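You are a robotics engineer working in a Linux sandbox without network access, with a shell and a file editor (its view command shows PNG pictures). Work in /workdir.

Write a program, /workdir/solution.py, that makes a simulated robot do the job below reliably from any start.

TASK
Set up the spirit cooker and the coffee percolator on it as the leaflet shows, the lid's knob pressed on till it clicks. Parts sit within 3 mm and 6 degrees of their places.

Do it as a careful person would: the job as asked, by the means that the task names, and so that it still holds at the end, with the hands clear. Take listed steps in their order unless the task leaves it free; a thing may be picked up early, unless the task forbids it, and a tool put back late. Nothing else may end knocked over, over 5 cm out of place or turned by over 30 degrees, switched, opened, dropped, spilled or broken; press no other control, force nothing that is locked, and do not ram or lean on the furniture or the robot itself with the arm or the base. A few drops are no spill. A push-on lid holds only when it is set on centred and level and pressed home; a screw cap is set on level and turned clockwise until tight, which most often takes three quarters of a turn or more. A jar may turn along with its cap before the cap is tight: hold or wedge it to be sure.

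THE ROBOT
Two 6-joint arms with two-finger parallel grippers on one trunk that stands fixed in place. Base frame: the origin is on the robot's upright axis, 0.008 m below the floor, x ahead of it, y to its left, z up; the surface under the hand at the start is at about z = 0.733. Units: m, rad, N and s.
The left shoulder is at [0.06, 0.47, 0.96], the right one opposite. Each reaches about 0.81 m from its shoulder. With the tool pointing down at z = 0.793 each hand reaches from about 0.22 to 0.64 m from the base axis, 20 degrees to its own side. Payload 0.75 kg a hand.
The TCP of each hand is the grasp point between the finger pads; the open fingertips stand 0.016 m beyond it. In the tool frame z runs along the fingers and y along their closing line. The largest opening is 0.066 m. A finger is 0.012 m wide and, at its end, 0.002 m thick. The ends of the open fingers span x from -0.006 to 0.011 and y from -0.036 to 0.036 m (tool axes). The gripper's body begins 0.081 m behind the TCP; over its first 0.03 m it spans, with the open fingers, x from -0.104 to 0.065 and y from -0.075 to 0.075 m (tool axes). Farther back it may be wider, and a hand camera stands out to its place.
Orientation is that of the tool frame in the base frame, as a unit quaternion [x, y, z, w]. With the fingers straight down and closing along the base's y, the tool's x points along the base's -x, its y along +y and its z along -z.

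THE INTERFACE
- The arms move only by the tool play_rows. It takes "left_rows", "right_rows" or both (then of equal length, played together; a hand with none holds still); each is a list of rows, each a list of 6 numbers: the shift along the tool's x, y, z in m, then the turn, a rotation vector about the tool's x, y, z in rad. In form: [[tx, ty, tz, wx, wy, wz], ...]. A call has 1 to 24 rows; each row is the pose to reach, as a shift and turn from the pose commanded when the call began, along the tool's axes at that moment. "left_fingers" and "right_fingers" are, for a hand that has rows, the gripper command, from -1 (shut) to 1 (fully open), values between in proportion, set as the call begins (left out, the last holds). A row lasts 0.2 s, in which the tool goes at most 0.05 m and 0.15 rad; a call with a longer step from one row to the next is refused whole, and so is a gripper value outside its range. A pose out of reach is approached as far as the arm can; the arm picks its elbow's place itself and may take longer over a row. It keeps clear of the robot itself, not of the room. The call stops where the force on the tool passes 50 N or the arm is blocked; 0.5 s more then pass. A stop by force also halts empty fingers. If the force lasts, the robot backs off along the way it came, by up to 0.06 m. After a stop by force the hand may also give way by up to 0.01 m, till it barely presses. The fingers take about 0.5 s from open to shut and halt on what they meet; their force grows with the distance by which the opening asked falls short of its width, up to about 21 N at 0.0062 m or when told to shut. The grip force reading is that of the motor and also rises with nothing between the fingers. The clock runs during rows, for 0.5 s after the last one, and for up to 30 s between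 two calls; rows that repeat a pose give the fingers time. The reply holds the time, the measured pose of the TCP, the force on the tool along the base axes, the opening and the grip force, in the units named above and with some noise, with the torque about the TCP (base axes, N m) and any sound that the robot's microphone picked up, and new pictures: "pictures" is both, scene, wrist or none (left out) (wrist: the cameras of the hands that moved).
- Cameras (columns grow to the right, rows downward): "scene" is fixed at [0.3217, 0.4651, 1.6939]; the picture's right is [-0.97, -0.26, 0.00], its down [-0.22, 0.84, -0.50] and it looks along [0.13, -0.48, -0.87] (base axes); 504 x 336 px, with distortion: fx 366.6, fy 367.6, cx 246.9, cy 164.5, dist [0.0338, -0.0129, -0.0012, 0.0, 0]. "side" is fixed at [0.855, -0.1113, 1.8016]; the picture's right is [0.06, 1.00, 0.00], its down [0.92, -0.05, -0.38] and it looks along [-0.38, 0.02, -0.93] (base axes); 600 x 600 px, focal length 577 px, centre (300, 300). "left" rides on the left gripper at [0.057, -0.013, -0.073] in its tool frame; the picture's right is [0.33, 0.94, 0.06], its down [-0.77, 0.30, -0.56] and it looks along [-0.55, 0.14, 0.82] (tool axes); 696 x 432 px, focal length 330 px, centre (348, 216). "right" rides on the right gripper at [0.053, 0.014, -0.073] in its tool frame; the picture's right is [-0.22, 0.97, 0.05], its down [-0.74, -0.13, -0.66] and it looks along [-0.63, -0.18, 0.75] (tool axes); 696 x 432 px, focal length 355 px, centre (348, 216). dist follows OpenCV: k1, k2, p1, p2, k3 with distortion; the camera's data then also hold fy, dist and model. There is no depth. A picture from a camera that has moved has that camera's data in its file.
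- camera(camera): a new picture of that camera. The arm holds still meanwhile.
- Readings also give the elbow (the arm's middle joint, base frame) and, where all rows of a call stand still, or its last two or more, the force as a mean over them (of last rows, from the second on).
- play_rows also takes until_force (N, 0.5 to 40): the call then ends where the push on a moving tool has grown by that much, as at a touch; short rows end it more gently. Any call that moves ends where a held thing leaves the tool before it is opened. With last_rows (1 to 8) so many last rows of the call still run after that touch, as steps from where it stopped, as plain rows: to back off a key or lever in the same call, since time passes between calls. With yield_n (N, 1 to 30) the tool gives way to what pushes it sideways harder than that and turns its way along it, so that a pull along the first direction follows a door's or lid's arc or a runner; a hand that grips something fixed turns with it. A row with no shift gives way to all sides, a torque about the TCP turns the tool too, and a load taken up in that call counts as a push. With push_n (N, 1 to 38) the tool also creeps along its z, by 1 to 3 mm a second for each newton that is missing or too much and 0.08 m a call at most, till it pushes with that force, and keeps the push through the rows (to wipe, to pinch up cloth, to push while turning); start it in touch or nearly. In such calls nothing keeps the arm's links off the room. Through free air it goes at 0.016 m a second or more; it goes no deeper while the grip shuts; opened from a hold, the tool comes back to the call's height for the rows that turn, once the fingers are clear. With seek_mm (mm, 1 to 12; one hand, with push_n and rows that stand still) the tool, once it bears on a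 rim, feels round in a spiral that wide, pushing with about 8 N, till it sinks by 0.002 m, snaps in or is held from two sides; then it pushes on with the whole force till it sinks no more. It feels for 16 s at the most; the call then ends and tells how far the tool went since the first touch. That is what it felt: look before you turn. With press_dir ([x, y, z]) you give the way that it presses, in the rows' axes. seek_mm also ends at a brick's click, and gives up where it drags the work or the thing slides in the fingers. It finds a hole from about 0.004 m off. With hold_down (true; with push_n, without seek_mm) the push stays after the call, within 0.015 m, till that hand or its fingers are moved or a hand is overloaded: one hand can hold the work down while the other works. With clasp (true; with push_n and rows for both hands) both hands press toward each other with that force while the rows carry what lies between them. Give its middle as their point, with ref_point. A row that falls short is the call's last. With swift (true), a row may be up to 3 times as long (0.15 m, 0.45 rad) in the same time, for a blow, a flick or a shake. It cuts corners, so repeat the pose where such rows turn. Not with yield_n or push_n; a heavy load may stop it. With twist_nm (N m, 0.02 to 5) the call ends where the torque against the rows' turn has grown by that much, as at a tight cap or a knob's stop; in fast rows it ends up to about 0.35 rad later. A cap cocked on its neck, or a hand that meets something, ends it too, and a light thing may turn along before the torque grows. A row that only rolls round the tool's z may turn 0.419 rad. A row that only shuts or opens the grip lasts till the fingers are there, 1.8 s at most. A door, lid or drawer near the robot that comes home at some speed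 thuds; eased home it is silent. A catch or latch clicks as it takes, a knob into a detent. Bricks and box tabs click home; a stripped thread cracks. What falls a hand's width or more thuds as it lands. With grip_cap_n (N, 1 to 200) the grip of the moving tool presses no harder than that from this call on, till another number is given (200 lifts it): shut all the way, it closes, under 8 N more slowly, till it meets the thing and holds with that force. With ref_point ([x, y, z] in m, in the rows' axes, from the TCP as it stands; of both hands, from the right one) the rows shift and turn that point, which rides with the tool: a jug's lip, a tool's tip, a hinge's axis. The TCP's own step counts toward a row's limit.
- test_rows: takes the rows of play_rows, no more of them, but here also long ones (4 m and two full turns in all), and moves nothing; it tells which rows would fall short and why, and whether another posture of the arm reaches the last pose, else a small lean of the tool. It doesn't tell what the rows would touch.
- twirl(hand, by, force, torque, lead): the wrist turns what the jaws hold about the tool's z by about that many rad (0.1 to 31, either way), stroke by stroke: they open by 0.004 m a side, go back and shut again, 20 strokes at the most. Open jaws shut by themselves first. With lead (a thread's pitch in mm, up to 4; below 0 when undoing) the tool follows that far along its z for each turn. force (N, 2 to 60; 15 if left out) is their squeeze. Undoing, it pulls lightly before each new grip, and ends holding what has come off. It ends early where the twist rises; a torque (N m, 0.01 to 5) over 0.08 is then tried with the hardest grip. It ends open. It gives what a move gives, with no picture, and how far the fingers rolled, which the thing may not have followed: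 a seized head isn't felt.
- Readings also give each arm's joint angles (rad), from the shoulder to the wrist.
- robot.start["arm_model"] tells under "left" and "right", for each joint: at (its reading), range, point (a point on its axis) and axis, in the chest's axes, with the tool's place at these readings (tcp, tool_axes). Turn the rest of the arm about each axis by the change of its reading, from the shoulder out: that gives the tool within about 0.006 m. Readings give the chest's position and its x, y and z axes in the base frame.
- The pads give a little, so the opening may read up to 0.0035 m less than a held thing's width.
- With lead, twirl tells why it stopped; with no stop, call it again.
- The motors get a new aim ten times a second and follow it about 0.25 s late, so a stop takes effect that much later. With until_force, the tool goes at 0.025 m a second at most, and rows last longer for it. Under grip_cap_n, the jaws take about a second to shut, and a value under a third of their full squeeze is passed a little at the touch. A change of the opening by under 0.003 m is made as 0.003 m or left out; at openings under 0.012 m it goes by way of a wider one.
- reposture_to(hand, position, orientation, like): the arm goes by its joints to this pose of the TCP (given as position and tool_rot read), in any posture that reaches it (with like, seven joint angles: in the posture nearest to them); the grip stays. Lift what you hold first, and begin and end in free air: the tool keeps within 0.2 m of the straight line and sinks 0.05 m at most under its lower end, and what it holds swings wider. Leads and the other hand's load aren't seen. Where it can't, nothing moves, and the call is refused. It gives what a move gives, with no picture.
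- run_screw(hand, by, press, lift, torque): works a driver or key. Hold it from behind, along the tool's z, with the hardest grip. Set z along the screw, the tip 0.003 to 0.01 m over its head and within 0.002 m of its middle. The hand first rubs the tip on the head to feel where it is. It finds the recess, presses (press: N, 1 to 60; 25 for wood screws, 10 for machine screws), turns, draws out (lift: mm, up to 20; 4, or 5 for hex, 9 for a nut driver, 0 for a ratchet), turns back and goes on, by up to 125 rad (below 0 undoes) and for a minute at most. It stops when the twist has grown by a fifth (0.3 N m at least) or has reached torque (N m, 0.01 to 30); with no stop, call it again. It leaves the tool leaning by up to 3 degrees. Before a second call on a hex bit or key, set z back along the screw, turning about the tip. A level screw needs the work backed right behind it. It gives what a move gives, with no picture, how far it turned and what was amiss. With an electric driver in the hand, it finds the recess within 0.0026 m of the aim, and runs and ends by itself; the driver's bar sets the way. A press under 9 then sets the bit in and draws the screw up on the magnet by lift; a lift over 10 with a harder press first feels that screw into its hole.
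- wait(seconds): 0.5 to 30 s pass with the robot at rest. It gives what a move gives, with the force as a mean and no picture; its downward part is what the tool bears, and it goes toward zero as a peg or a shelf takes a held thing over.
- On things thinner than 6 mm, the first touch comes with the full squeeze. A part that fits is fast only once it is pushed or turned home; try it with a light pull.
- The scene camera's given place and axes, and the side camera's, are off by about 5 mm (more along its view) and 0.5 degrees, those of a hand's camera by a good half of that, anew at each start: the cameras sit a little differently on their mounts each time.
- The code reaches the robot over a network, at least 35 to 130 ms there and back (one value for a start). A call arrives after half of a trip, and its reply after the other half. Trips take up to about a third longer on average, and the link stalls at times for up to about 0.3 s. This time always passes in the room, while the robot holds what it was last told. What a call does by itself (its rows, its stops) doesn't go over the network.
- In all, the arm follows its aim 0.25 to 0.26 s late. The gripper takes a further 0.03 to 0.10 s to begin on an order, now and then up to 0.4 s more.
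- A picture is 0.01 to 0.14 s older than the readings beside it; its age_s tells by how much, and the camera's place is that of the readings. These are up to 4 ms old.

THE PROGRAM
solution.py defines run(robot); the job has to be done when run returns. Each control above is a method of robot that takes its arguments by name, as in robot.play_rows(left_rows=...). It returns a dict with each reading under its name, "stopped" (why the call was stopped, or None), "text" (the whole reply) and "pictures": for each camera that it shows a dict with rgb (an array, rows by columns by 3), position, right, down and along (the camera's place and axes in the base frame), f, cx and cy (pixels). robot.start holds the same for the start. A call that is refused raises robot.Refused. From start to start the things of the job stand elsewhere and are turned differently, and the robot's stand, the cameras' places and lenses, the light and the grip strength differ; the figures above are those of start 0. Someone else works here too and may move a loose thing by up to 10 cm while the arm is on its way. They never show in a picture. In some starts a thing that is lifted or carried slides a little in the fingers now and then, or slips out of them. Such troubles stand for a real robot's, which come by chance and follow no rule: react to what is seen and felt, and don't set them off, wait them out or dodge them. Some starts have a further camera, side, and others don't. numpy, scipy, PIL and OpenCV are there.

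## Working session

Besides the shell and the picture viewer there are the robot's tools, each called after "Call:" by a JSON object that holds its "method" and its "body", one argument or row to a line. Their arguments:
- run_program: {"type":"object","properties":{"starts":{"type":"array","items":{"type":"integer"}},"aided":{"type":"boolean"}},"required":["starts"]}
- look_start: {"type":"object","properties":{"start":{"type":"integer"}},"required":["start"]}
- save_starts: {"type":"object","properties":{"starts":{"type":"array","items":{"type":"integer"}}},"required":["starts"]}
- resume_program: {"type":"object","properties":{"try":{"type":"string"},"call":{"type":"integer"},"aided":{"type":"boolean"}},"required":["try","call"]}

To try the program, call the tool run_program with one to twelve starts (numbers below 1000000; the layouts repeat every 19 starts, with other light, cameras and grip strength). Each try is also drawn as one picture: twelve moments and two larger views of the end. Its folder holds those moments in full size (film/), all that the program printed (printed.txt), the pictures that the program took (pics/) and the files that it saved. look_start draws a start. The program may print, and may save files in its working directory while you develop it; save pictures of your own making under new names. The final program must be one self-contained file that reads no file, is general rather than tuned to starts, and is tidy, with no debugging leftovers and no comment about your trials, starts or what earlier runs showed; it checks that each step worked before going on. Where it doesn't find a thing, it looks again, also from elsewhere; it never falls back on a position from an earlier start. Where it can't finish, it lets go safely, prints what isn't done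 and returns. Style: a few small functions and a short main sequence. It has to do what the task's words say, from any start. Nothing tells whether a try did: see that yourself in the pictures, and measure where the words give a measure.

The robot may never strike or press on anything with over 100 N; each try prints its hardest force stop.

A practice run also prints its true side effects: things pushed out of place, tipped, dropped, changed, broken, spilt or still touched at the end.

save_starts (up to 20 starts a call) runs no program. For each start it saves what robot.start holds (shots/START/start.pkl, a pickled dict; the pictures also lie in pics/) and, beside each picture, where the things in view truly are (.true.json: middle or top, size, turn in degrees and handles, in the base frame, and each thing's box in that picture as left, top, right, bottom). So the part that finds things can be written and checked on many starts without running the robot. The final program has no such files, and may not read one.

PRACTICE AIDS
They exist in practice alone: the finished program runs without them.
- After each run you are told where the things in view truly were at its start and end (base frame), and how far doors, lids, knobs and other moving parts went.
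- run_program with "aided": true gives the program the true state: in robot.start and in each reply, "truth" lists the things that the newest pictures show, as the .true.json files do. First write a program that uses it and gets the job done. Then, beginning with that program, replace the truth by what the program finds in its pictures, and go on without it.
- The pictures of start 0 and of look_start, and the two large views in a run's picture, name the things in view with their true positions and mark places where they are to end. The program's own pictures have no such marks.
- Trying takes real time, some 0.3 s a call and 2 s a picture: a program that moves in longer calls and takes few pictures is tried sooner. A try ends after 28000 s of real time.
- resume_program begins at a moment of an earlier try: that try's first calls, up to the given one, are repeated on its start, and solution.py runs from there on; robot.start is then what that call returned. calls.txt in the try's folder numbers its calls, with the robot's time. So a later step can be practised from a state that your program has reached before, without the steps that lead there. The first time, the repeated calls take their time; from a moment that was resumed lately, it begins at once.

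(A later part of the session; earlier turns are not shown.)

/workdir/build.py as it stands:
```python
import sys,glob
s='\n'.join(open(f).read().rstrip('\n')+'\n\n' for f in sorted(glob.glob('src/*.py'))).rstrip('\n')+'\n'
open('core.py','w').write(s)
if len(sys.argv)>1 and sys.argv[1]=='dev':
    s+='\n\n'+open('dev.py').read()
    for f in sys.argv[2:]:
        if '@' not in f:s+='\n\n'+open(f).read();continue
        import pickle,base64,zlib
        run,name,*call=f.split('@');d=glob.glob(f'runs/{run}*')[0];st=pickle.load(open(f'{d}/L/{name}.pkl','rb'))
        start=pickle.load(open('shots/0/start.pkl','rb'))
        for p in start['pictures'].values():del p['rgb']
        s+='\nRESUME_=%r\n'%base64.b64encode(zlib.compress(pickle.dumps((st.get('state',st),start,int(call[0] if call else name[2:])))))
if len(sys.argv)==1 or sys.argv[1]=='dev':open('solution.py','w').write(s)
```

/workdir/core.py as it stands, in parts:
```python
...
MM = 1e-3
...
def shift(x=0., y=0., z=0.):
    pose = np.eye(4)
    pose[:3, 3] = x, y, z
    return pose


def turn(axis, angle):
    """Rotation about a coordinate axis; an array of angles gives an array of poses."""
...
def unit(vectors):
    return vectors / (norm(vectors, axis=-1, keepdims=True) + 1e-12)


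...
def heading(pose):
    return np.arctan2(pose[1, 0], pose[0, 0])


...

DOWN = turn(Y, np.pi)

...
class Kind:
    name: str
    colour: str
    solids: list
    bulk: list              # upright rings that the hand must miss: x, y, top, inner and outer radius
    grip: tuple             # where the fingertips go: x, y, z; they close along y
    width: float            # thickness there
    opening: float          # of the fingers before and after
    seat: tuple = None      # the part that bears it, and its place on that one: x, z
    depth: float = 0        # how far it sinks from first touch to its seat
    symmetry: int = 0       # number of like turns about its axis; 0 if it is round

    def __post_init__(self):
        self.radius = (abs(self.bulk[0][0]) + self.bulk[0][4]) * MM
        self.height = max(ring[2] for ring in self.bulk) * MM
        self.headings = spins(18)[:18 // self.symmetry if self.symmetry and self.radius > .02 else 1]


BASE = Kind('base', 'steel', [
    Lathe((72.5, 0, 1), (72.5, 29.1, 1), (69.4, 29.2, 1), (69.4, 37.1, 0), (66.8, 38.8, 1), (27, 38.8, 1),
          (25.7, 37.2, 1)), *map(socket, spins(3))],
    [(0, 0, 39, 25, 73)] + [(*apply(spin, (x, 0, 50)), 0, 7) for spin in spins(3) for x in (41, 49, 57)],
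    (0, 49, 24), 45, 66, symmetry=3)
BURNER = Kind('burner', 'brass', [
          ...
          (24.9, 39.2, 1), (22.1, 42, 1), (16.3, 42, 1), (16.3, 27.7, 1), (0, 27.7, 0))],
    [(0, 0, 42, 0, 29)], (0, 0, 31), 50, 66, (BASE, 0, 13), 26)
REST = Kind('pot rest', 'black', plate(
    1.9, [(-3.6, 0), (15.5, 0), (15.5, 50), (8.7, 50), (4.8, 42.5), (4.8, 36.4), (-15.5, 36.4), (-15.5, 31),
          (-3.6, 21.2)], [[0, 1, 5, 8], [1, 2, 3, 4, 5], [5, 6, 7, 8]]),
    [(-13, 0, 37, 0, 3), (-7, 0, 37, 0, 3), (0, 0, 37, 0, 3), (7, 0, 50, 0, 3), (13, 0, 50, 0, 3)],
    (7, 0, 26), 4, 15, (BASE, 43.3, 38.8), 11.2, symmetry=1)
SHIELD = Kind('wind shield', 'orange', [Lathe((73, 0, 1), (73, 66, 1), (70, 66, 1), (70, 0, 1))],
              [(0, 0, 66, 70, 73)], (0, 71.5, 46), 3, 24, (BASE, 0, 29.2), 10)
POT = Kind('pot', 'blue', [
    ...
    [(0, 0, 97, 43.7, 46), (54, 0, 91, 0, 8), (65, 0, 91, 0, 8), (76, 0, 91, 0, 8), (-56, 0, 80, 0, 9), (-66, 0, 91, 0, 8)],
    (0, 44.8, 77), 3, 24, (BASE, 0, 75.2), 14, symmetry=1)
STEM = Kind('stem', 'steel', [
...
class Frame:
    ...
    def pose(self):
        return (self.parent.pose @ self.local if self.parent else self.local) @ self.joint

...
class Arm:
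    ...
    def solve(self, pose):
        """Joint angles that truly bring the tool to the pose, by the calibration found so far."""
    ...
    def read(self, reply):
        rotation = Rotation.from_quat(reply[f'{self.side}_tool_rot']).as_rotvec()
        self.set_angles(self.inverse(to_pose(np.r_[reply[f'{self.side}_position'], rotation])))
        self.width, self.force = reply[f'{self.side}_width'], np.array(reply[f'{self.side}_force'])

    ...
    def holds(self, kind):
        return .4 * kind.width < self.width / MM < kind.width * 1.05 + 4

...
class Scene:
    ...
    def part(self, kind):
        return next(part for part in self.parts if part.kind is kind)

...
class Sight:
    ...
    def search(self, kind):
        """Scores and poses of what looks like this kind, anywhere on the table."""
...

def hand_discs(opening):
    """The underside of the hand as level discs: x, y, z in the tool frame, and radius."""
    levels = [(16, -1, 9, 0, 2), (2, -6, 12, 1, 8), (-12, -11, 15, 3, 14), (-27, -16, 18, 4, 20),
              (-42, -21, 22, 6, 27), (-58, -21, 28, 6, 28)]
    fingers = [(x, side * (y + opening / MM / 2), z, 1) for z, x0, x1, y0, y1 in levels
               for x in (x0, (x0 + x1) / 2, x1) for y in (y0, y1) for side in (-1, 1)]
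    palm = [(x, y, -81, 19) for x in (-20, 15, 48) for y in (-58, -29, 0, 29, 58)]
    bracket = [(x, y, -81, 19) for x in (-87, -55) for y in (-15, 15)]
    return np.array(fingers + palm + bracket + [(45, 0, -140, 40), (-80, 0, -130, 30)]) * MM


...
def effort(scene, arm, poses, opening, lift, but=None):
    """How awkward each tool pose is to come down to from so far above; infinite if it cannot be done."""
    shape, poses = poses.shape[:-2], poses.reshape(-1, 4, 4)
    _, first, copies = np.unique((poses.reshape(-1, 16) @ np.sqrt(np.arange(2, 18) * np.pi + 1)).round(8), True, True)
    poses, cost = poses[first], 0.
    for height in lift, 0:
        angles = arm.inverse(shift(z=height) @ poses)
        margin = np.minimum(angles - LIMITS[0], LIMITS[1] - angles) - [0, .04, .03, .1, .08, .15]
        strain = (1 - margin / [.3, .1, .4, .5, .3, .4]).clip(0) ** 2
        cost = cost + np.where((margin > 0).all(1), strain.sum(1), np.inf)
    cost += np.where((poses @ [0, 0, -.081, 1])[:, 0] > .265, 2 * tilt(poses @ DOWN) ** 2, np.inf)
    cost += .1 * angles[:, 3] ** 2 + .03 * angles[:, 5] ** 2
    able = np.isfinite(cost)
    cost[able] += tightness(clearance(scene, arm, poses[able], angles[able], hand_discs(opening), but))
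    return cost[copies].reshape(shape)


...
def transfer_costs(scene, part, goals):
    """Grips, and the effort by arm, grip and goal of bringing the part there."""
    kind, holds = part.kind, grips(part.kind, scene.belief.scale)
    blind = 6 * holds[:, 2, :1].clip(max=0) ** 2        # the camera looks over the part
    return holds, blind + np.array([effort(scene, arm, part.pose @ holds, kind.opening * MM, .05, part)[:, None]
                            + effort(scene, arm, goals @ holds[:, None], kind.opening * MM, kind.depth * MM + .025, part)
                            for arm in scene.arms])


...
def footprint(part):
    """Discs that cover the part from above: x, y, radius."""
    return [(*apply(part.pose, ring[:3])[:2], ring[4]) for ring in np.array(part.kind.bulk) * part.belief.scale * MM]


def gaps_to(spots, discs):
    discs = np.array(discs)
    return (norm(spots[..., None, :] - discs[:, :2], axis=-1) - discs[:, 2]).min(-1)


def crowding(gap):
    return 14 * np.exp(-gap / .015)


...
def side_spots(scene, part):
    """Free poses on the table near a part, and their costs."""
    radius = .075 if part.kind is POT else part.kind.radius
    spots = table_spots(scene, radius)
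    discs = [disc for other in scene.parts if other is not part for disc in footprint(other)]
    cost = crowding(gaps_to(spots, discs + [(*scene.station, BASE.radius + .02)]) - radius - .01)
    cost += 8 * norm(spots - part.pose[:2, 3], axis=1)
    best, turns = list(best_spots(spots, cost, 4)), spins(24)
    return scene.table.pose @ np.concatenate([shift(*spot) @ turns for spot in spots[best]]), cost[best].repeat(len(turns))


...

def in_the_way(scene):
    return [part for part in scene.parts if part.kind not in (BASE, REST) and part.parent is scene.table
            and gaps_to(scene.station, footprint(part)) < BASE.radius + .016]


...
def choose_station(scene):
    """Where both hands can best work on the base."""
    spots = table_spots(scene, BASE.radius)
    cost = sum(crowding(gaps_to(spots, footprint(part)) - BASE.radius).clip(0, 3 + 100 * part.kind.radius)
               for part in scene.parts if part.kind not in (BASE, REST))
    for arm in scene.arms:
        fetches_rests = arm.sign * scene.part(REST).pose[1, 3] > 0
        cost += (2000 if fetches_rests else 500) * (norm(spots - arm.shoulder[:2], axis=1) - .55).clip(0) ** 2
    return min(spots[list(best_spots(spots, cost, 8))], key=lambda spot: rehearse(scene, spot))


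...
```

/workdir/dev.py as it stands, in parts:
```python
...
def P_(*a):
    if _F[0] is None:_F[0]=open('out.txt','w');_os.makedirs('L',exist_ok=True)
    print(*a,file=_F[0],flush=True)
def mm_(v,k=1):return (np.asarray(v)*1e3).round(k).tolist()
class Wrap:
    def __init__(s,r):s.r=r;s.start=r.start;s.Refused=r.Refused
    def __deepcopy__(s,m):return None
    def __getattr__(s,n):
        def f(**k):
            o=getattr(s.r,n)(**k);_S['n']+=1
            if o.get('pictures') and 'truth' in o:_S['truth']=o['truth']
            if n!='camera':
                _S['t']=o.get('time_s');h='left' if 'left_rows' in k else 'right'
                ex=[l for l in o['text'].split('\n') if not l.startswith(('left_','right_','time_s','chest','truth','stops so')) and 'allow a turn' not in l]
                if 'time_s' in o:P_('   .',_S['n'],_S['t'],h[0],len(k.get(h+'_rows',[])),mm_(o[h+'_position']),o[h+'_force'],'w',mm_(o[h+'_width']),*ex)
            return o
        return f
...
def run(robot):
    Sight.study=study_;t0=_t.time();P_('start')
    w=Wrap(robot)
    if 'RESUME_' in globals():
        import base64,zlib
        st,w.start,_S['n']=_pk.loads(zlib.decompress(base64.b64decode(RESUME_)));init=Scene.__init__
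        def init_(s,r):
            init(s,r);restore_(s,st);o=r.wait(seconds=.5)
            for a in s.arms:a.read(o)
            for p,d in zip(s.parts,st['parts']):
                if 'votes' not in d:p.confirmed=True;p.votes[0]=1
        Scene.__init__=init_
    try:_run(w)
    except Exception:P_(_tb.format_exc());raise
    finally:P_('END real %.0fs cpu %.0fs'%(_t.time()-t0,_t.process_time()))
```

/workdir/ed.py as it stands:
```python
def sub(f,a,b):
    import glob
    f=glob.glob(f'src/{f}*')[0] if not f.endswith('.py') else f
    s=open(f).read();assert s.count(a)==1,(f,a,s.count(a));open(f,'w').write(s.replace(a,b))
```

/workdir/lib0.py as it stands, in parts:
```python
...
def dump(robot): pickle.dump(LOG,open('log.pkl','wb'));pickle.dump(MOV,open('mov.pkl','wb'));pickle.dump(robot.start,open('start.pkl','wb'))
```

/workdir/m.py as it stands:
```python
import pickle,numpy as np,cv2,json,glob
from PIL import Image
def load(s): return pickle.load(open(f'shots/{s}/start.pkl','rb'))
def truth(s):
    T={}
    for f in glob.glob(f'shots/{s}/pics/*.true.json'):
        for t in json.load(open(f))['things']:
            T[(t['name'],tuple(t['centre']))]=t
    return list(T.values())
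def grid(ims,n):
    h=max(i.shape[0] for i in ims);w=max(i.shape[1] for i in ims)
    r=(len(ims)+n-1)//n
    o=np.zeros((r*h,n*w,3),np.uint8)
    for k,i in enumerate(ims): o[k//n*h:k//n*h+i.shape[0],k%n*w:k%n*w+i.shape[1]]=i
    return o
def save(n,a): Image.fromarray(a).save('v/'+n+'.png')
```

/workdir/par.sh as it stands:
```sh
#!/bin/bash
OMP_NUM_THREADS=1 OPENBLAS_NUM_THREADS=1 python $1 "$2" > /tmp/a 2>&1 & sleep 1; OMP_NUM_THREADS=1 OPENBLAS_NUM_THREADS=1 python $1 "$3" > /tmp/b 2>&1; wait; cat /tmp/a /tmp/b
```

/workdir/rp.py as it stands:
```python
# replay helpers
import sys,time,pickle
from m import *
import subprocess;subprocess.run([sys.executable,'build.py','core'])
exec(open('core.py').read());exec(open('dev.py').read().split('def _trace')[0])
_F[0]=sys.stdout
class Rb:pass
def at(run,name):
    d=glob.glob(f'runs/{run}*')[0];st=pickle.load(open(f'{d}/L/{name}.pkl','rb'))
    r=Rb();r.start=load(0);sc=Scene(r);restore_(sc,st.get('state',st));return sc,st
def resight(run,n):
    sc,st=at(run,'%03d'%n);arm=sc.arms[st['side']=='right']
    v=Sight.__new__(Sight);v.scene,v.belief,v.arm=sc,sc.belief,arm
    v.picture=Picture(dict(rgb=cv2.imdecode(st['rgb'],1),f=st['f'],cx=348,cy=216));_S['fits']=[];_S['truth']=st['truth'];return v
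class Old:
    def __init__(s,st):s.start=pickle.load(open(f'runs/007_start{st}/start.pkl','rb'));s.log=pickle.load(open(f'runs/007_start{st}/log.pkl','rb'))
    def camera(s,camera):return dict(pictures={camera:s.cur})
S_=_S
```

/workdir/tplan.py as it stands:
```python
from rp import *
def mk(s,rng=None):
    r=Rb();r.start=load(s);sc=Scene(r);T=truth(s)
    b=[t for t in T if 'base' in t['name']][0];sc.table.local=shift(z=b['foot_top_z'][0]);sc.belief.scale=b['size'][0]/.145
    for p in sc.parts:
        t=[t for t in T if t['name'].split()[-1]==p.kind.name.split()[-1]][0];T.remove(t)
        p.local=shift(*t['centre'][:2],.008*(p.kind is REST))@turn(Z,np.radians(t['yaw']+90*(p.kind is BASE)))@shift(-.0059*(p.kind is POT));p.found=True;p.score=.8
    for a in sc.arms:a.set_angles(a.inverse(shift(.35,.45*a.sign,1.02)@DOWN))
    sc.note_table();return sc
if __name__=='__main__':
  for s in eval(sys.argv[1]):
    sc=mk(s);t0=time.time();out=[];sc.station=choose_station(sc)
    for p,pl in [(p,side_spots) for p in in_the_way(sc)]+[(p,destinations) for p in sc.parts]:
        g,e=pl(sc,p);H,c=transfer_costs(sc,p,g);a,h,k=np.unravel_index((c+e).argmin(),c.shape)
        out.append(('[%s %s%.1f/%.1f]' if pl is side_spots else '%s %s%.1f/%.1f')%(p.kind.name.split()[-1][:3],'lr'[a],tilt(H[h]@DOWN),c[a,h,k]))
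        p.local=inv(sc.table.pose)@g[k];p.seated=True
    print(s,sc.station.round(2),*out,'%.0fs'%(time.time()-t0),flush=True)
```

View /workdir/runs/015_start10/film.png

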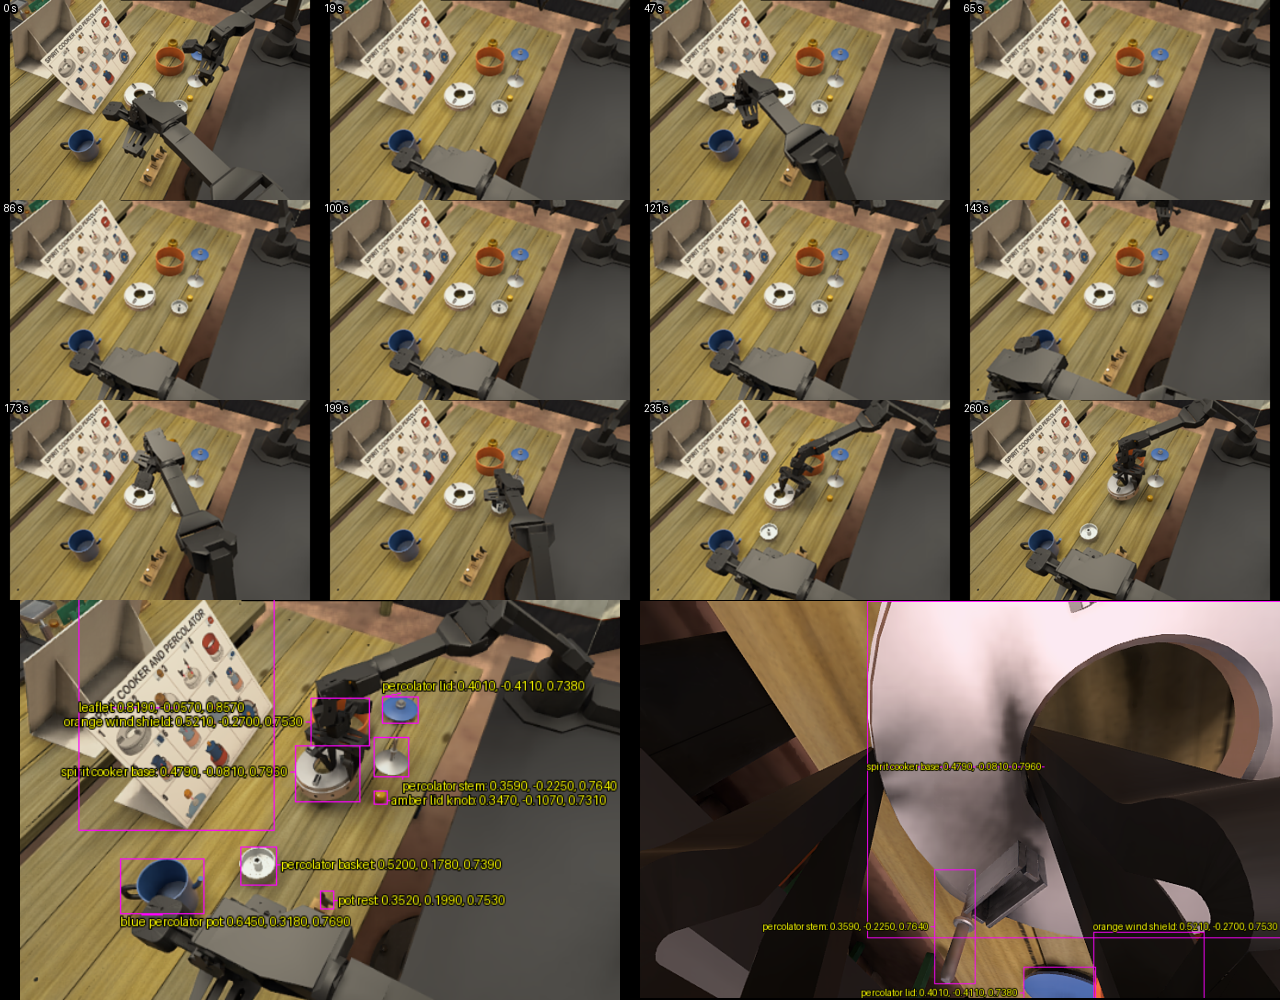

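```bash
cd /workdir && cat > an1.py <<'E'
import glob,re,numpy as np
R=[]
for f in sorted(glob.glob('runs/01[2-5]*/out.txt')):
    L=open(f).read().split('\n')
    for i,l in enumerate(L):
        if l.startswith('place '):
            d=[x for x in L[i-3:i] if x.startswith('   . ')][-2:];n=[x for x in L[i:i+8] if x.startswith('   . ') and x.split()[3]==l.split()[1][0]][:2]
            if len(d)<2 or not L[i-3].startswith(' => align'):continue
            p=[np.array(eval(re.search(r'\[.*?\]',x)[0])) for x in d+n];s=np.array([60,470*(1 if 'left' in l else -1)])
            R.append((l.split(' call')[0].split(' ',2)[2],np.linalg.norm(p[0][:2]-s),p[1][2]-p[0][2],f.split('/')[1],'blocked' in ''.join(n)))
for k in ['base','pot base','pot','wind shield base','burner base','lid pot']:
    print(k,' '.join('%d:%d%s'%(r[1],r[2],'B'*r[4]) for r in sorted(R) if r[0]==k))
E
python an1.py
```

```text
base 469:20 494:14 554:11 557:5 557:18 562:11 590:14 590:9 590:24 599:23 603:14 614:2B 618:26 623:9 624:24 643:7 649:24 651:2B 657:7
pot base 333:20 503:11 505:20 518:22 520:23 522:25 523:10 532:6 538:9 550:25 556:9 562:22 563:29 565:20 565:7 582:7 592:26 609:22 619:20
pot 544:21
wind shield base 465:21 472:17 485:31 487:15 501:25 510:16 513:15 518:12 530:11 537:7 542:12 548:9 550:12 552:14 555:10 555:25 556:11 567:25 584:24
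burner base 261:26 298:23 336:24 377:21 381:23 437:18 446:19 453:17 468:19 492:15 492:15 496:13 502:17 506:18 506:13 514:16 545:18
lid pot 267:28 326:23 328:25 359:21 368:23 394:24 409:22 412:20 423:22 507:18 570:14 589:13
```

```bash
cd /workdir && python - <<'E'
from ed import sub
sub('dev.py',"""o[h+'_force'],'w',mm_(o[h+'_width']),*ex)""","""o[h+'_force'],'w',mm_(o[h+'_width']),'S%.1f'%tau_(o,h),*ex)
                _S.setdefault('raw',[]).append((_S['n'],k,{a:b for a,b in o.items() if a.startswith(h) or a=='time_s'}))""")
sub('dev.py',"class Wrap:","""def tau_(o,h):
    q=o[h+'_joint angles'][0];r=np.array(o[h+'_position'])-[.06,.47 if h=='left' else -.47,.96]
    return (np.cross(r,o[h+'_force'])+o[h+'_wrist_torque'])@[-np.sin(q),np.cos(q),0]
class Wrap:""")
sub('dev.py',"finally:P_(","finally:_pk.dump(_S.get('raw'),open('raw.pkl','wb'));P_(")
E
python - <<'E'
from rp import *
s=load(0);print([k for k in s if 'left' in k]);r=Rb();r.start=s;sc=Scene(r)
for a in sc.arms:print(a.angles,s[a.side+'_joint angles'])
E
sed -n 108,113p runs/015_start10/calls.txt | cut -c1-150
```

```text
['left_position', 'left_tool_rot', 'left_force', 'left_wrist_torque', 'left_width', 'left_gripper_force', 'left_joint angles', 'left_elbow']
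[-0.93694568  0.44758317  1.05881051 -0.00052505  1.64799433 -0.93698283] [0.937, 0.449, 0.0, 1.058, 0.0, 1.649, 0.935]
[0.71173363 0.14635638 1.45620873 0.00176579 1.55334106 0.70969018] [0.712, 0.147, 0.0, 1.456, 0.002, 1.555, 0.71]
108 237.9 s play_rows
109 238.8 s play_rows
110 240.3 s play_rows
111 241.7 s play_rows
112 243.0 s play_rows
113 244.2 s play_rows
```

```bash
cd /workdir && python - <<'E'
from ed import sub
sub('dev.py',"q=o[h+'_joint angles'][0];","q=o[h+'_joint angles'][0]*(-1 if h=='left' else 1);")
E
cat > x_sat.py <<'E'
def _run(robot):
    sc=Scene(robot);arm=sc.arms[1];base=sc.part(BASE)
    def tr(f,*a):
        try:f(*a)
        except Trouble as e:P_('T',e)
    z0=arm.tool.pose[2,3]
    for i in range(7):
        q=arm.angles.copy();arm.strain=np.zeros(6)
        for j in range(4):
            tr(arm.follow,[arm.angles-[0,.025,0,0,0,0]]);o=robot.wait(seconds=.5);arm.read(o)
            P_('EXP',i,j,mm_(arm.angles-q,0)[1],arm.angles[[1,2,4]].round(3),'%.2f'%tau_(o,'right'),o['right_force'],o['right_wrist_torque'])
        tr(arm.relax);tr(arm.follow,[q])
        P=arm.tool.pose;d=unit((arm.shoulder-P[:3,3])*[1,1,0])
        tr(arm.follow,[arm.solve(shift(*(d*s+[0,0,z0-P[2,3]]))@P) for s in (.007,.014,.02)])
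E
ls runs/015_start10/L | grep at; ls runs/015_start10/L | grep pkl | grep -v at | tail -1; python build.py dev x_sat.py 015_start10@$(ls runs/015_start10/L | grep pkl | grep -v at | tail -1 | cut -c1-3)@110
```

```text
at115.pkl
at118.pkl
at121.pkl
at57.pkl
025.pkl
```

Call:
{"method": "resume_program", "body": {
  "try": "015_start10",
  "call": 110
}}

```text
start 10: the program ran to its end; ended at 313 s after 78 calls; force stops 0; side effects: brew base is still touched; picture: runs/016_start10/film.png
truly, at the start (base frame, m): spirit cooker base middle [0.565, -0.012, 0.745], turned -120.0 degrees; brass spirit burner middle [0.562, -0.41, 0.741], turned 70.0 degrees; pot rest middle [0.36, 0.326, 0.753], turned -12.0 degrees; pot rest middle [0.368, 0.243, 0.753], turned 4.0 degrees; pot rest middle [0.352, 0.199, 0.753], turned -13.0 degrees; orange wind shield middle [0.521, -0.27, 0.753], turned -123.0 degrees; blue percolator pot middle [0.645, 0.318, 0.769], turned 31.0 degrees; percolator stem middle [0.359, -0.225, 0.764], turned 81.0 degrees; percolator basket middle [0.372, -0.028, 0.739], turned 157.0 degrees; percolator lid middle [0.401, -0.411, 0.738], turned 162.0 degrees; amber lid knob middle [0.347, -0.107, 0.731], turned -65.0 degrees
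truly, at the end (base frame, m): spirit cooker base middle [0.481, -0.099, 0.747], turned -121.0 degrees; brass spirit burner middle [0.562, -0.41, 0.741], turned 70.0 degrees; pot rest middle [0.36, 0.326, 0.753], turned -12.0 degrees; pot rest middle [0.368, 0.243, 0.753], turned 4.0 degrees; pot rest middle [0.352, 0.199, 0.753], turned -13.0 degrees; orange wind shield middle [0.521, -0.27, 0.753], turned -123.0 degrees; blue percolator pot middle [0.645, 0.318, 0.769], turned 31.0 degrees; percolator stem middle [0.359, -0.225, 0.764], turned 81.0 degrees; percolator basket middle [0.52, 0.178, 0.739], turned -173.0 degrees; percolator lid middle [0.401, -0.411, 0.738], turned 162.0 degrees; amber lid knob middle [0.347, -0.107, 0.731], turned -65.0 degrees; leaflet middle [0.819, -0.057, 0.857], turned -89.0 degrees
```

```bash
cd /workdir && grep -E "^(EXP|T )" runs/016*/out.txt | cut -c1-120
```

```text
EXP 0 0 -1.0 [1.07  0.902 0.767] 4.23 [-3.4, -3.0, -5.1] [0.11, 0.11, -0.02]
EXP 0 1 -1.0 [1.07  0.907 0.761] 3.69 [11.3, 9.5, -9.9] [-0.04, 0.27, 0.04]
EXP 0 2 -2.0 [1.069 0.909 0.754] 3.64 [16.3, 13.6, -11.7] [-0.1, 0.3, 0.09]
EXP 0 3 -1.0 [1.07  0.898 0.768] 7.03 [12.7, 11.2, -15.6] [-0.02, 0.27, 0.03]
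EXP 1 0 -10.0 [0.987 1.091 0.659] -0.38 [9.6, 8.9, -2.9] [-0.27, 0.37, 0.06]
EXP 1 1 -9.0 [0.988 1.088 0.663] 4.51 [6.0, 6.5, -9.9] [0.05, 0.12, -0.03]
EXP 1 2 -10.0 [0.987 1.089 0.662] 3.34 [16.2, 12.4, -11.3] [-0.11, 0.39, 0.04]
EXP 1 3 -11.0 [0.986 1.089 0.665] 4.85 [10.0, 9.8, -12.3] [0.01, -0.06, -0.06]
EXP 2 0 -3.0 [0.93  1.21  0.607] 1.20 [9.4, 7.8, -5.3] [-0.3, 0.32, 0.12]
EXP 2 1 -13.0 [0.919 1.213 0.607] 2.96 [9.4, 7.6, -8.4] [0.04, 0.31, 0.06]
EXP 2 2 -35.0 [0.898 1.212 0.609] 3.23 [9.1, 6.9, -8.2] [-0.05, 0.31, 0.14]
EXP 2 3 -45.0 [0.888 1.213 0.607] 4.17 [11.8, 10.3, -10.9] [-0.04, 0.26, 0.1]
EXP 3 0 -4.0 [0.874 1.33  0.544] 0.70 [8.4, 7.2, -4.7] [-0.12, 0.1, 0.13]
EXP 3 1 -16.0 [0.862 1.34  0.542] 3.39 [9.4, 6.9, -9.1] [-0.06, 0.34, 0.09]
EXP 3 2 -38.0 [0.84  1.341 0.54 ] 4.37 [4.9, 4.5, -9.4] [0.09, 0.05, -0.05]
EXP 3 3 -67.0 [0.811 1.34  0.547] 3.87 [8.5, 6.8, -9.0] [0.02, 0.39, 0.1]
EXP 4 0 -8.0 [0.821 1.442 0.497] 2.56 [8.1, 7.4, -7.8] [-0.08, 0.32, 0.1]
EXP 4 1 -31.0 [0.798 1.442 0.496] 4.05 [6.2, 4.4, -9.1] [0.02, 0.3, 0.04]
EXP 4 2 -52.0 [0.777 1.443 0.496] 4.89 [2.6, 2.2, -9.5] [0.09, 0.02, -0.07]
EXP 4 3 -76.0 [0.754 1.444 0.496] 4.73 [2.1, 2.0, -8.4] [-0.03, 0.34, 0.09]
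EXP 5 0 -2.0 [0.779 1.528 0.452] 2.39 [6.1, 6.4, -7.0] [-0.16, 0.17, 0.01]
EXP 5 1 -20.0 [0.761 1.535 0.452] 4.39 [5.8, 4.1, -9.9] [0.06, 0.31, -0.01]
EXP 5 2 -42.0 [0.739 1.538 0.449] 4.07 [5.1, 4.9, -9.1] [0.02, 0.28, 0.03]
EXP 5 3 -65.0 [0.716 1.533 0.457] 4.92 [2.5, 3.2, -9.8] [0.05, 0.03, -0.07]
EXP 6 0 -5.0 [0.737 1.623 0.409] 2.37 [6.1, 5.1, -6.9] [-0.09, 0.22, 0.04]
EXP 6 1 -22.0 [0.719 1.622 0.412] 4.12 [5.5, 4.7, -9.7] [0.01, 0.29, 0.08]
EXP 6 2 -50.0 [0.692 1.622 0.417] 3.78 [7.6, 5.7, -9.4] [0.0, 0.37, 0.1]
EXP 6 3 -74.0 [0.668 1.623 0.416] 4.65 [2.7, 2.1, -9.0] [0.06, 0.34, 0.06]
```

```bash
cd /workdir && cat > an2.py <<'E'
import glob,re,numpy as np,collections
R=collections.defaultdict(list)
def parse(x):
    a=re.findall(r'\[.*?\]',x);p,F=np.array(eval(a[0]))/1e3,np.array(eval(a[1]));h=x.split()[3]
    r=p-[.06,.47 if h=='l' else -.47,.96];R_=np.hypot(*r[:2]);return h,p,r[2]*(F[:2]@r[:2])/R_-R_*F[2],R_
for f in sorted(glob.glob('runs/01[2-5]*/out.txt')):
    L=open(f).read().split('\n');load=None;last={};D=collections.defaultdict(list)
    for l in L:
        if l.startswith('place '):load=(l.split()[1][0],' '.join(l.split(' call')[0].split()[2:4]))
        if l.startswith(('let_go','TROUBLE')):load=None
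        if l.startswith('   . '):
            h,p,t,r=parse(l)
            if h in last and r>.42:
                dz=p[2]-last[h][2]
                if abs(dz)>.003 and np.linalg.norm(p[:2]-last[h][:2])<.5*abs(dz):D[h,load[1] if load and load[0]==h else '',dz>0].append((t,r))
            last[h]=p
    out=[]
    for h in 'lr':
        if not D[h,'',True] or not D[h,'',False]:continue
        u,d=[np.median([x[0] for x in D[h,'',s]]) for s in(True,False)];out.append('%s fr %.1f/%.1f'%(h,u,d))
        for k in sorted({k[1] for k in D if k[0]==h and k[1]}):
            if k.split()[0] in('base','wind','burner') or k=='pot base':
                out.append('%s %s'%(k[:4],'/'.join('%.1f'%np.median([(x[0]-b)/x[1] for x in D[h,k,s]]) if D[h,k,s] else '-' for s,b in((True,u),(False,d)))))
    print(f.split('/')[1][4:],*out)
E
python an2.py
```

```text
start1 l fr 1.7/-1.4 pot  0.3/2.4 r fr 1.6/-1.2 base 2.1/2.3 burn 0.4/0.8 wind 1.2/2.1
start1 r fr 1.5/-1.2
start0 l fr 1.8/-1.1 pot  4.0/4.1 wind 0.9/1.9 r fr 2.2/-1.3 base 3.4/1.4 burn 2.9/2.3 burn 2.1/0.9 pot  4.3/3.4
start2 l fr 2.2/-1.1 burn 1.8/0.3 wind 0.1/0.4 r fr 2.1/-0.7 base 1.0/-0.2
start3 l fr 2.0/-1.2 pot  0.8/1.4 r fr 2.7/-1.6 base -0.3/-1.7 burn -3.4/3.8 wind -5.7/-0.0
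start4 l fr 2.2/-1.3 pot  0.8/0.8 r fr 1.6/-1.1 base 2.6/2.6 burn -/1.8 wind 0.5/0.8
start5 l fr 2.0/-1.0 burn 0.6/0.3 wind 1.0/1.4 r fr 2.0/-1.4 base 2.1/1.2 pot  -1.2/1.4
start6 l fr 2.2/-1.2 base 1.5/0.5 burn -2.7/0.5 wind 0.5/-0.0 r fr 1.8/-1.1 pot  0.7/1.2
start10 l fr 1.9/-0.9 r fr 2.5/0.0
start11 l fr 2.1/-1.2 burn -0.0/-0.1 wind -0.0/-26.8 r fr 1.4/-1.3 base 1.5/1.6
start12 l fr 2.1/-1.2 base 2.9/3.0 burn 1.9/0.8 burn 2.0/1.6 wind 3.3/1.9 r fr 1.8/-1.3 pot  -0.0/0.9
start13 l fr 2.2/-1.0 burn 0.5/-0.0 pot  1.7/1.7 r fr 1.8/-1.0 base 1.9/1.3 wind -0.1/0.6
start14 l fr 2.2/-1.5 r fr 3.9/-0.0 base 1.3/-
start15 l fr 1.7/-1.2 wind 0.4/0.8 r fr 1.8/-0.9 base 2.3/0.0 burn -3.2/1.2 pot  2.2/1.7
start16 l fr 2.1/-1.2 burn 1.0/1.4 burn 1.3/0.3 pot  2.8/2.0 r fr 1.8/-1.0 base 2.2/3.4 wind 2.5/2.0
start17 l fr 2.3/-1.1 burn 1.4/1.3 r fr 1.7/-0.8 base 1.1/0.1 pot  -/2.3 wind 0.6/0.4
start18 l fr 1.9/-1.1 wind 2.2/0.9 r fr 1.9/-1.3 base 3.5/3.4 burn 1.6/1.0 burn 0.1/0.4 pot  1.8/1.5
start7 l fr 2.2/-1.0 base 2.6/3.0 burn 0.2/0.4 wind -0.7/0.6 r fr 2.0/-1.4 pot  1.1/1.9
start8 l fr 1.9/-1.2 r fr 1.9/-1.1 base 1.6/1.7 burn 1.2/1.0 burn 0.3/0.3 pot  -3.4/1.5 wind 1.0/0.6
start9 l fr 1.8/-1.1 wind 1.0/1.1 r fr 1.9/-1.2 base 2.2/2.4 burn 1.0/0.7 burn -0.7/0.7 pot  1.7/1.4
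```

```bash
cd /workdir && cat > e2.py <<'E'
from ed import sub
sub('30',"""    symmetry: int = 0       # number of like turns about its axis; 0 if it is round
""","""    symmetry: int = 0       # number of like turns about its axis; 0 if it is round
    weight: float = 1       # at most, in N
""")
sub('30',"45, 66, symmetry=3)","45, 66, symmetry=3)")
sub('30',"(BASE, 0, 13), 26)","(BASE, 0, 13), 26, weight=2)")
sub('30',"(BASE, 0, 29.2), 10)","(BASE, 0, 29.2), 10, weight=2.5)")
sub('30',"(BASE, 0, 75.2), 14, symmetry=1)","(BASE, 0, 75.2), 14, symmetry=1, weight=3.5)")
sub('80',"""    cost += .1 * angles[:, 3] ** 2 + .03 * angles[:, 5] ** 2
""","""    cost += .1 * angles[:, 3] ** 2 + .03 * angles[:, 5] ** 2
    torque = 5.66 * np.sin(angles[:, 1] + .2) + 3 * np.sin(angles[:, 1] + angles[:, 2])
    torque += (but.kind.weight if but else 0) * norm(poses[:, :2, 3] - arm.shoulder[:2], axis=1)
    cost += 3 * (torque - EASY_TORQUE).clip(0) ** 2
""")
sub('80',"""@ DOWN


def hand_discs""","""@ DOWN
EASY_TORQUE = 9     # N m; the shoulder lifts only a little more than this


def hand_discs""")
sub('10',"""DOWN = turn""","""def glide(start, ends, share):
    \"\"\"Poses part of the way from a level pose to others.\"\"\"
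    turned = np.swapaxes(start, -1, -2) * [1, 1, 1, 0] @ ends
    poses = start @ turn(Z, share * np.arctan2(turned[..., 1, 0], turned[..., 0, 0]))
    poses[..., :3, 3] += share * (ends - start)[..., :3, 3]
    return poses


DOWN = turn""")
sub('10',"""    turned = np.swapaxes(start, -1, -2) * [1, 1, 1, 0] @ ends
    poses = start @ turn(Z, share * np.arctan2(turned[..., 1, 0], turned[..., 0, 0]))
""","""    poses = start @ turn(Z, share * heading(inv(start) @ ends))
""")
sub('10',"np.arctan2(pose[1, 0], pose[0, 0])","np.arctan2(pose[..., 1, 0], pose[..., 0, 0])")
sub('80',"""    return holds, blind + np.array([effort(scene, arm, part.pose @ holds, kind.opening * MM, .05, part)[:, None]
                            + effort(scene, arm, goals @ holds[:, None], kind.opening * MM, kind.depth * MM + .025, part)
                            for arm in scene.arms])
""","""    stages = [(part.pose[None], .05, 1), (goals, kind.depth * MM + .025, 1)]
    if kind is BASE:                                    # too heavy to lift at arm's length, so it is slid
        stages += [(glide(part.pose, goals, share), 0, .3) for share in (1 / 3, 2 / 3)]
    return holds, blind + np.array([sum(weight * effort(scene, arm, poses @ holds[:, None], kind.opening * MM, lift, part)
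                                        for poses, lift, weight in stages) for arm in scene.arms])
""")
sub('80',"""def in_the_way(scene):
    return [part for part in scene.parts if part.kind not in (BASE, REST) and part.parent is scene.table
            and gaps_to(scene.station, footprint(part)) < BASE.radius + .016]
""","""def lane(scene, stations):
    \"\"\"Points that the base's middle passes on its way to each station.\"\"\"
    return np.linspace(scene.part(BASE).pose[:2, 3], stations, 9)[1:]


def in_the_way(scene):
    return [part for part in scene.parts if part.kind not in (BASE, REST) and part.parent is scene.table
            and (gaps_to(lane(scene, scene.station), footprint(part)) < BASE.radius + LANE_MARGIN).any()]
""")
sub('80',"""a little more than this
""","""a little more than this
LANE_MARGIN = np.array([5, 8, 8, 8, 8, 8, 8, 16]) * MM
""")
sub('80',"""    cost = crowding(gaps_to(spots, discs + [(*scene.station, BASE.radius + .02)]) - radius - .01)
""","""    discs += [(*spot, BASE.radius + margin) for spot, margin in zip(lane(scene, scene.station), LANE_MARGIN)]
    cost = crowding(gaps_to(spots, discs) - radius - .01)
""")
sub('80',"""    cost = sum(crowding(gaps_to(spots, footprint(part)) - BASE.radius).clip(0, 3 + 100 * part.kind.radius)
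               for part in scene.parts if part.kind not in (BASE, REST))
""","""    cost = 30. * (gaps_to(lane(scene, spots), scene.rack).min(0) < BASE.radius)
    for part in scene.parts:
        if part.kind not in (BASE, REST):
            gaps = gaps_to(lane(scene, spots), footprint(part)) - BASE.radius
            cost += np.where(gaps.min(0) < .008, np.inf, crowding(gaps[-1])).clip(0, 3 + 100 * part.kind.radius)
""")
E
python e2.py; time ./par.sh tplan.py "range(10)" "range(10,19)"
```

```text
0 [0.43 0.01] [bur l0.1/0.2] [kno r0.0/1.1] bas r0.4/1.7 bur l0.2/2.6 res l0.1/1.1 res l0.4/2.5 res l0.0/0.7 shi l0.0/0.2 pot r0.3/0.8 ste r0.5/4.0 bas r0.4/2.7 lid r0.4/1.5 kno r0.4/2.7 5s
1 [ 0.39 -0.06] [bas r0.0/0.1] bas r0.0/0.1 bur r0.0/1.9 res l0.1/0.8 res r0.2/1.4 res r0.0/0.8 shi r0.0/0.1 pot l0.5/1.4 ste r0.1/1.0 bas r0.0/1.3 lid r0.0/0.6 kno r0.0/1.6 7s
2 [0.36 0.  ] [bas r0.0/0.1] bas r0.3/1.0 bur l0.0/2.0 res l0.1/2.6 res l0.0/4.1 res l0.2/1.3 shi l0.0/0.2 pot r0.6/2.6 ste r0.2/1.6 bas r0.1/1.7 lid r0.4/1.6 kno l0.2/1.9 7s
3 [ 0.37 -0.05] [bas l0.3/0.7] bas r0.0/0.2 bur r0.0/1.9 res l0.1/1.9 res l0.2/1.1 res r0.2/1.5 shi r0.0/0.2 pot l0.6/2.1 ste r0.1/1.2 bas l0.3/2.8 lid r0.0/0.6 kno l0.4/2.8 8s
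4 [ 0.35 -0.01] [kno r0.0/1.1] bas r0.0/0.1 bur r0.0/1.9 res l0.2/1.6 res l0.0/1.7 res l0.0/0.7 shi r0.0/0.2 pot l0.2/1.1 ste r0.1/1.3 bas r0.1/1.4 lid r0.1/0.7 kno r0.1/1.7 8s
5 [ 0.31 -0.04] [ste r0.0/0.0] bas r0.2/0.5 bur l0.1/2.2 res l0.1/2.4 res l0.0/3.6 res l0.3/1.3 shi l0.1/0.4 pot r0.0/0.0 ste r0.0/1.2 bas r0.0/1.5 lid r0.0/0.6 kno r0.0/1.6 8s
6 [ 0.35 -0.02] [kno r0.0/1.1] bas l0.2/0.6 bur l0.1/2.2 res l0.0/0.8 res l0.2/2.0 res l0.0/0.8 shi l0.0/0.2 pot r0.4/1.2 ste r0.1/1.3 bas r0.0/1.6 lid r0.0/0.7 kno r0.0/1.6 8s
7 [ 0.31 -0.06] bas l0.2/0.9 bur l0.1/2.4 res l0.1/3.2 res l0.1/0.9 res l0.3/2.1 shi l0.0/0.2 pot r0.0/0.1 ste r0.0/0.9 bas r0.0/1.2 lid r0.0/0.6 kno l0.4/2.5 7s
8 [ 0.39 -0.02] [bur r0.0/0.1] bas r0.2/0.7 bur r0.0/2.0 res l0.3/2.9 res l0.1/1.2 res l0.0/0.8 shi r0.0/0.2 pot r0.0/0.1 ste l0.3/2.7 bas r0.1/1.7 lid r0.1/0.9 kno r0.2/1.9 6s
9 [ 0.41 -0.07] [bur r0.0/0.1] bas r0.0/0.1 bur r0.0/1.9 res l0.5/4.4 res l0.4/2.2 res l0.6/4.7 shi l0.3/1.0 pot r0.0/0.1 ste r0.1/0.9 bas r0.0/1.3 lid r0.0/0.6 kno r0.1/1.9 6s
10 [0.38 0.03] [bas l0.1/0.3] bas r0.5/1.9 bur r0.2/2.5 res l0.1/0.8 res l0.0/1.1 res l0.0/0.7 shi r0.0/0.2 pot l0.4/0.9 ste r0.4/2.3 bas l0.1/1.3 lid r0.3/1.2 kno r0.3/2.4 7s
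11 [ 0.39 -0.06] bas r0.0/0.1 bur r0.4/3.4 res l0.3/1.6 res l0.3/1.8 res l0.5/3.7 shi l0.0/0.3 pot r0.0/0.3 ste r0.1/1.0 bas r0.0/1.3 lid r0.1/0.7 kno l0.5/2.9 7s
12 [ 0.37 -0.02] [bur l0.1/0.2] [kno r0.0/1.1] bas l0.4/1.7 bur l0.1/2.2 res l0.0/1.2 res l0.0/0.7 res l0.3/1.8 shi l0.3/1.0 pot r0.0/0.1 ste r0.2/1.5 bas r0.1/1.4 lid r0.1/0.7 kno r0.1/1.8 8s
13 [ 0.41 -0.03] [bur l0.0/0.1] [ste r0.0/0.0] bas r0.5/2.0 bur l0.2/3.2 res l0.1/1.9 res l0.2/1.6 res l0.4/3.6 shi r0.0/0.2 pot l0.4/1.0 ste r0.2/1.7 bas r0.1/1.7 lid r0.1/1.0 kno l0.4/2.7 7s
14 [ 0.37 -0.04] [pot l0.3/0.7] bas r0.4/1.3 bur l0.2/2.9 res l0.1/1.1 res l0.1/1.4 res l0.4/2.6 shi r0.0/0.2 pot l0.3/0.7 ste l0.4/2.4 bas r0.0/1.2 lid r0.0/0.9 kno l0.3/2.5 8s
15 [0.35 0.  ] [bas r0.0/0.2] [kno r0.1/1.5] bas r0.4/1.2 bur r0.0/1.9 res l0.2/2.6 res l0.2/1.1 res l0.0/0.8 shi l0.0/0.2 pot r0.0/0.1 ste r0.2/1.5 bas r0.1/1.4 lid r0.1/0.8 kno r0.1/1.8 9s
16 [0.39 0.01] [bur l0.1/0.2] bas r0.3/1.2 bur l0.1/2.2 res l0.0/0.7 res l0.0/1.1 res l0.2/1.6 shi r0.0/0.2 pot l0.1/0.2 ste r0.3/2.4 bas r0.2/2.0 lid r0.3/1.2 kno r0.3/2.2 7s
17 [ 0.34 -0.05] bas r0.0/0.2 bur l0.2/2.6 res l0.0/3.5 res l0.1/1.2 res l0.3/2.2 shi r0.0/0.2 pot r0.5/4.4 ste r0.0/1.2 bas r0.0/1.6 lid r0.0/0.7 kno r0.3/2.3 8s
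18 [ 0.36 -0.01] [bur r0.0/0.0] bas r0.2/0.6 bur r0.0/1.9 res l0.1/4.3 res l0.0/0.7 res l0.2/1.6 shi l0.0/0.2 pot r0.0/0.0 ste r0.2/1.8 bas r0.1/1.5 lid r0.1/0.8 kno r0.1/1.8 8s
real	1m11.859s
user	2m19.319s
sys	0m0.339s
```

```bash
cd /workdir && cat > seg.sh <<'E'
#!/bin/bash
# seg.sh RUN 'start pattern' 'end pattern' [occurrence] [grep filter]
f=$(ls -d runs/$1|head -1)/out.txt
awk -v a="$2" -v b="$3" -v k=${4:-1} 'on&&$0~b{print;exit} $0~a{n++; if(n==k)on=1} on' $f | grep -vE "^(align|lower) " | grep -E "${5:-.}" | sed -E 's/ scale [0-9.]+ table [0-9.]+//; s/ missing \[\]//; s/, /,/g; s/^ +/ /; s/^ \. ([0-9]+) [0-9.]+/ . \1/' | cut -c1-140
E
chmod +x seg.sh; ./seg.sh 015_start11 "^place left wind" "^survey"
```

```text
place left wind shield base call 269
 . 270 l 6 [557.4,229.8,943.8] [0.2,0.2,-3.7] w 2.5
 . 271 l 8 [349.1,14.9,948.0] [6.1,-11.6,0.8] w 2.5
 . 272 l 3 [344.9,13.5,886.3] [1.2,-2.9,7.0] w 2.5
 look 49 left call 273 1.2s missing ['base']
 base0 LOST 0.14/895 d[4.0,-21.0,-2.0] tilt 0/0
 shield5 ok 0.74/777 step[0.2,-0.6,2.3] 0.6deg d[-8.0,-4.0,-1.0] tilt 2/3
 burner1 -- 0.18/1149 d[4.0,-20.0,-0.0] tilt 0/0
 rest2 -- 0.13/214 d[5.0,-21.0,-1.0] tilt 1/0
 rest4 -- 0.18/470 d[3.0,-21.0,-1.0] tilt 0/0
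 . 274 l 1 [345.4,8.3,875.4] [-0.4,-1.1,28.9] w 3.4
 . 275 l 1 [344.6,7.7,871.2] [-3.3,2.5,42.7] w 4.9
 . 276 l 1 [344.3,8.6,869.3] [-9.1,11.9,45.4] w 5.8
 . 277 l 1 [344.8,7.8,871.9] [0.2,0.3,6.6] w 4.8 stopped in row 1 (left hand): the force on the tool passed its limit at 51 N (the readings 
TROUBLE in align the left arm was stopped: stopped in row 1 (left hand): the force on the tool passed its limit at 51 N (the readings are fr
TROUBLE in place the left arm was stopped: stopped in row 1 (left hand): the force on the tool passed its limit at 51 N (the readings are fr
TROUBLE in assemble the left arm was stopped: stopped in row 1 (left hand): the force on the tool passed its limit at 51 N (the readings are
 . 278 l 3 [343.3,11.5,894.8] [0.2,0.3,-4.1] w 2.5
 . 279 r 4 [359.8,-439.4,1022.3] [-2.7,0.9,-2.1] w 66.0
survey  call 279
```

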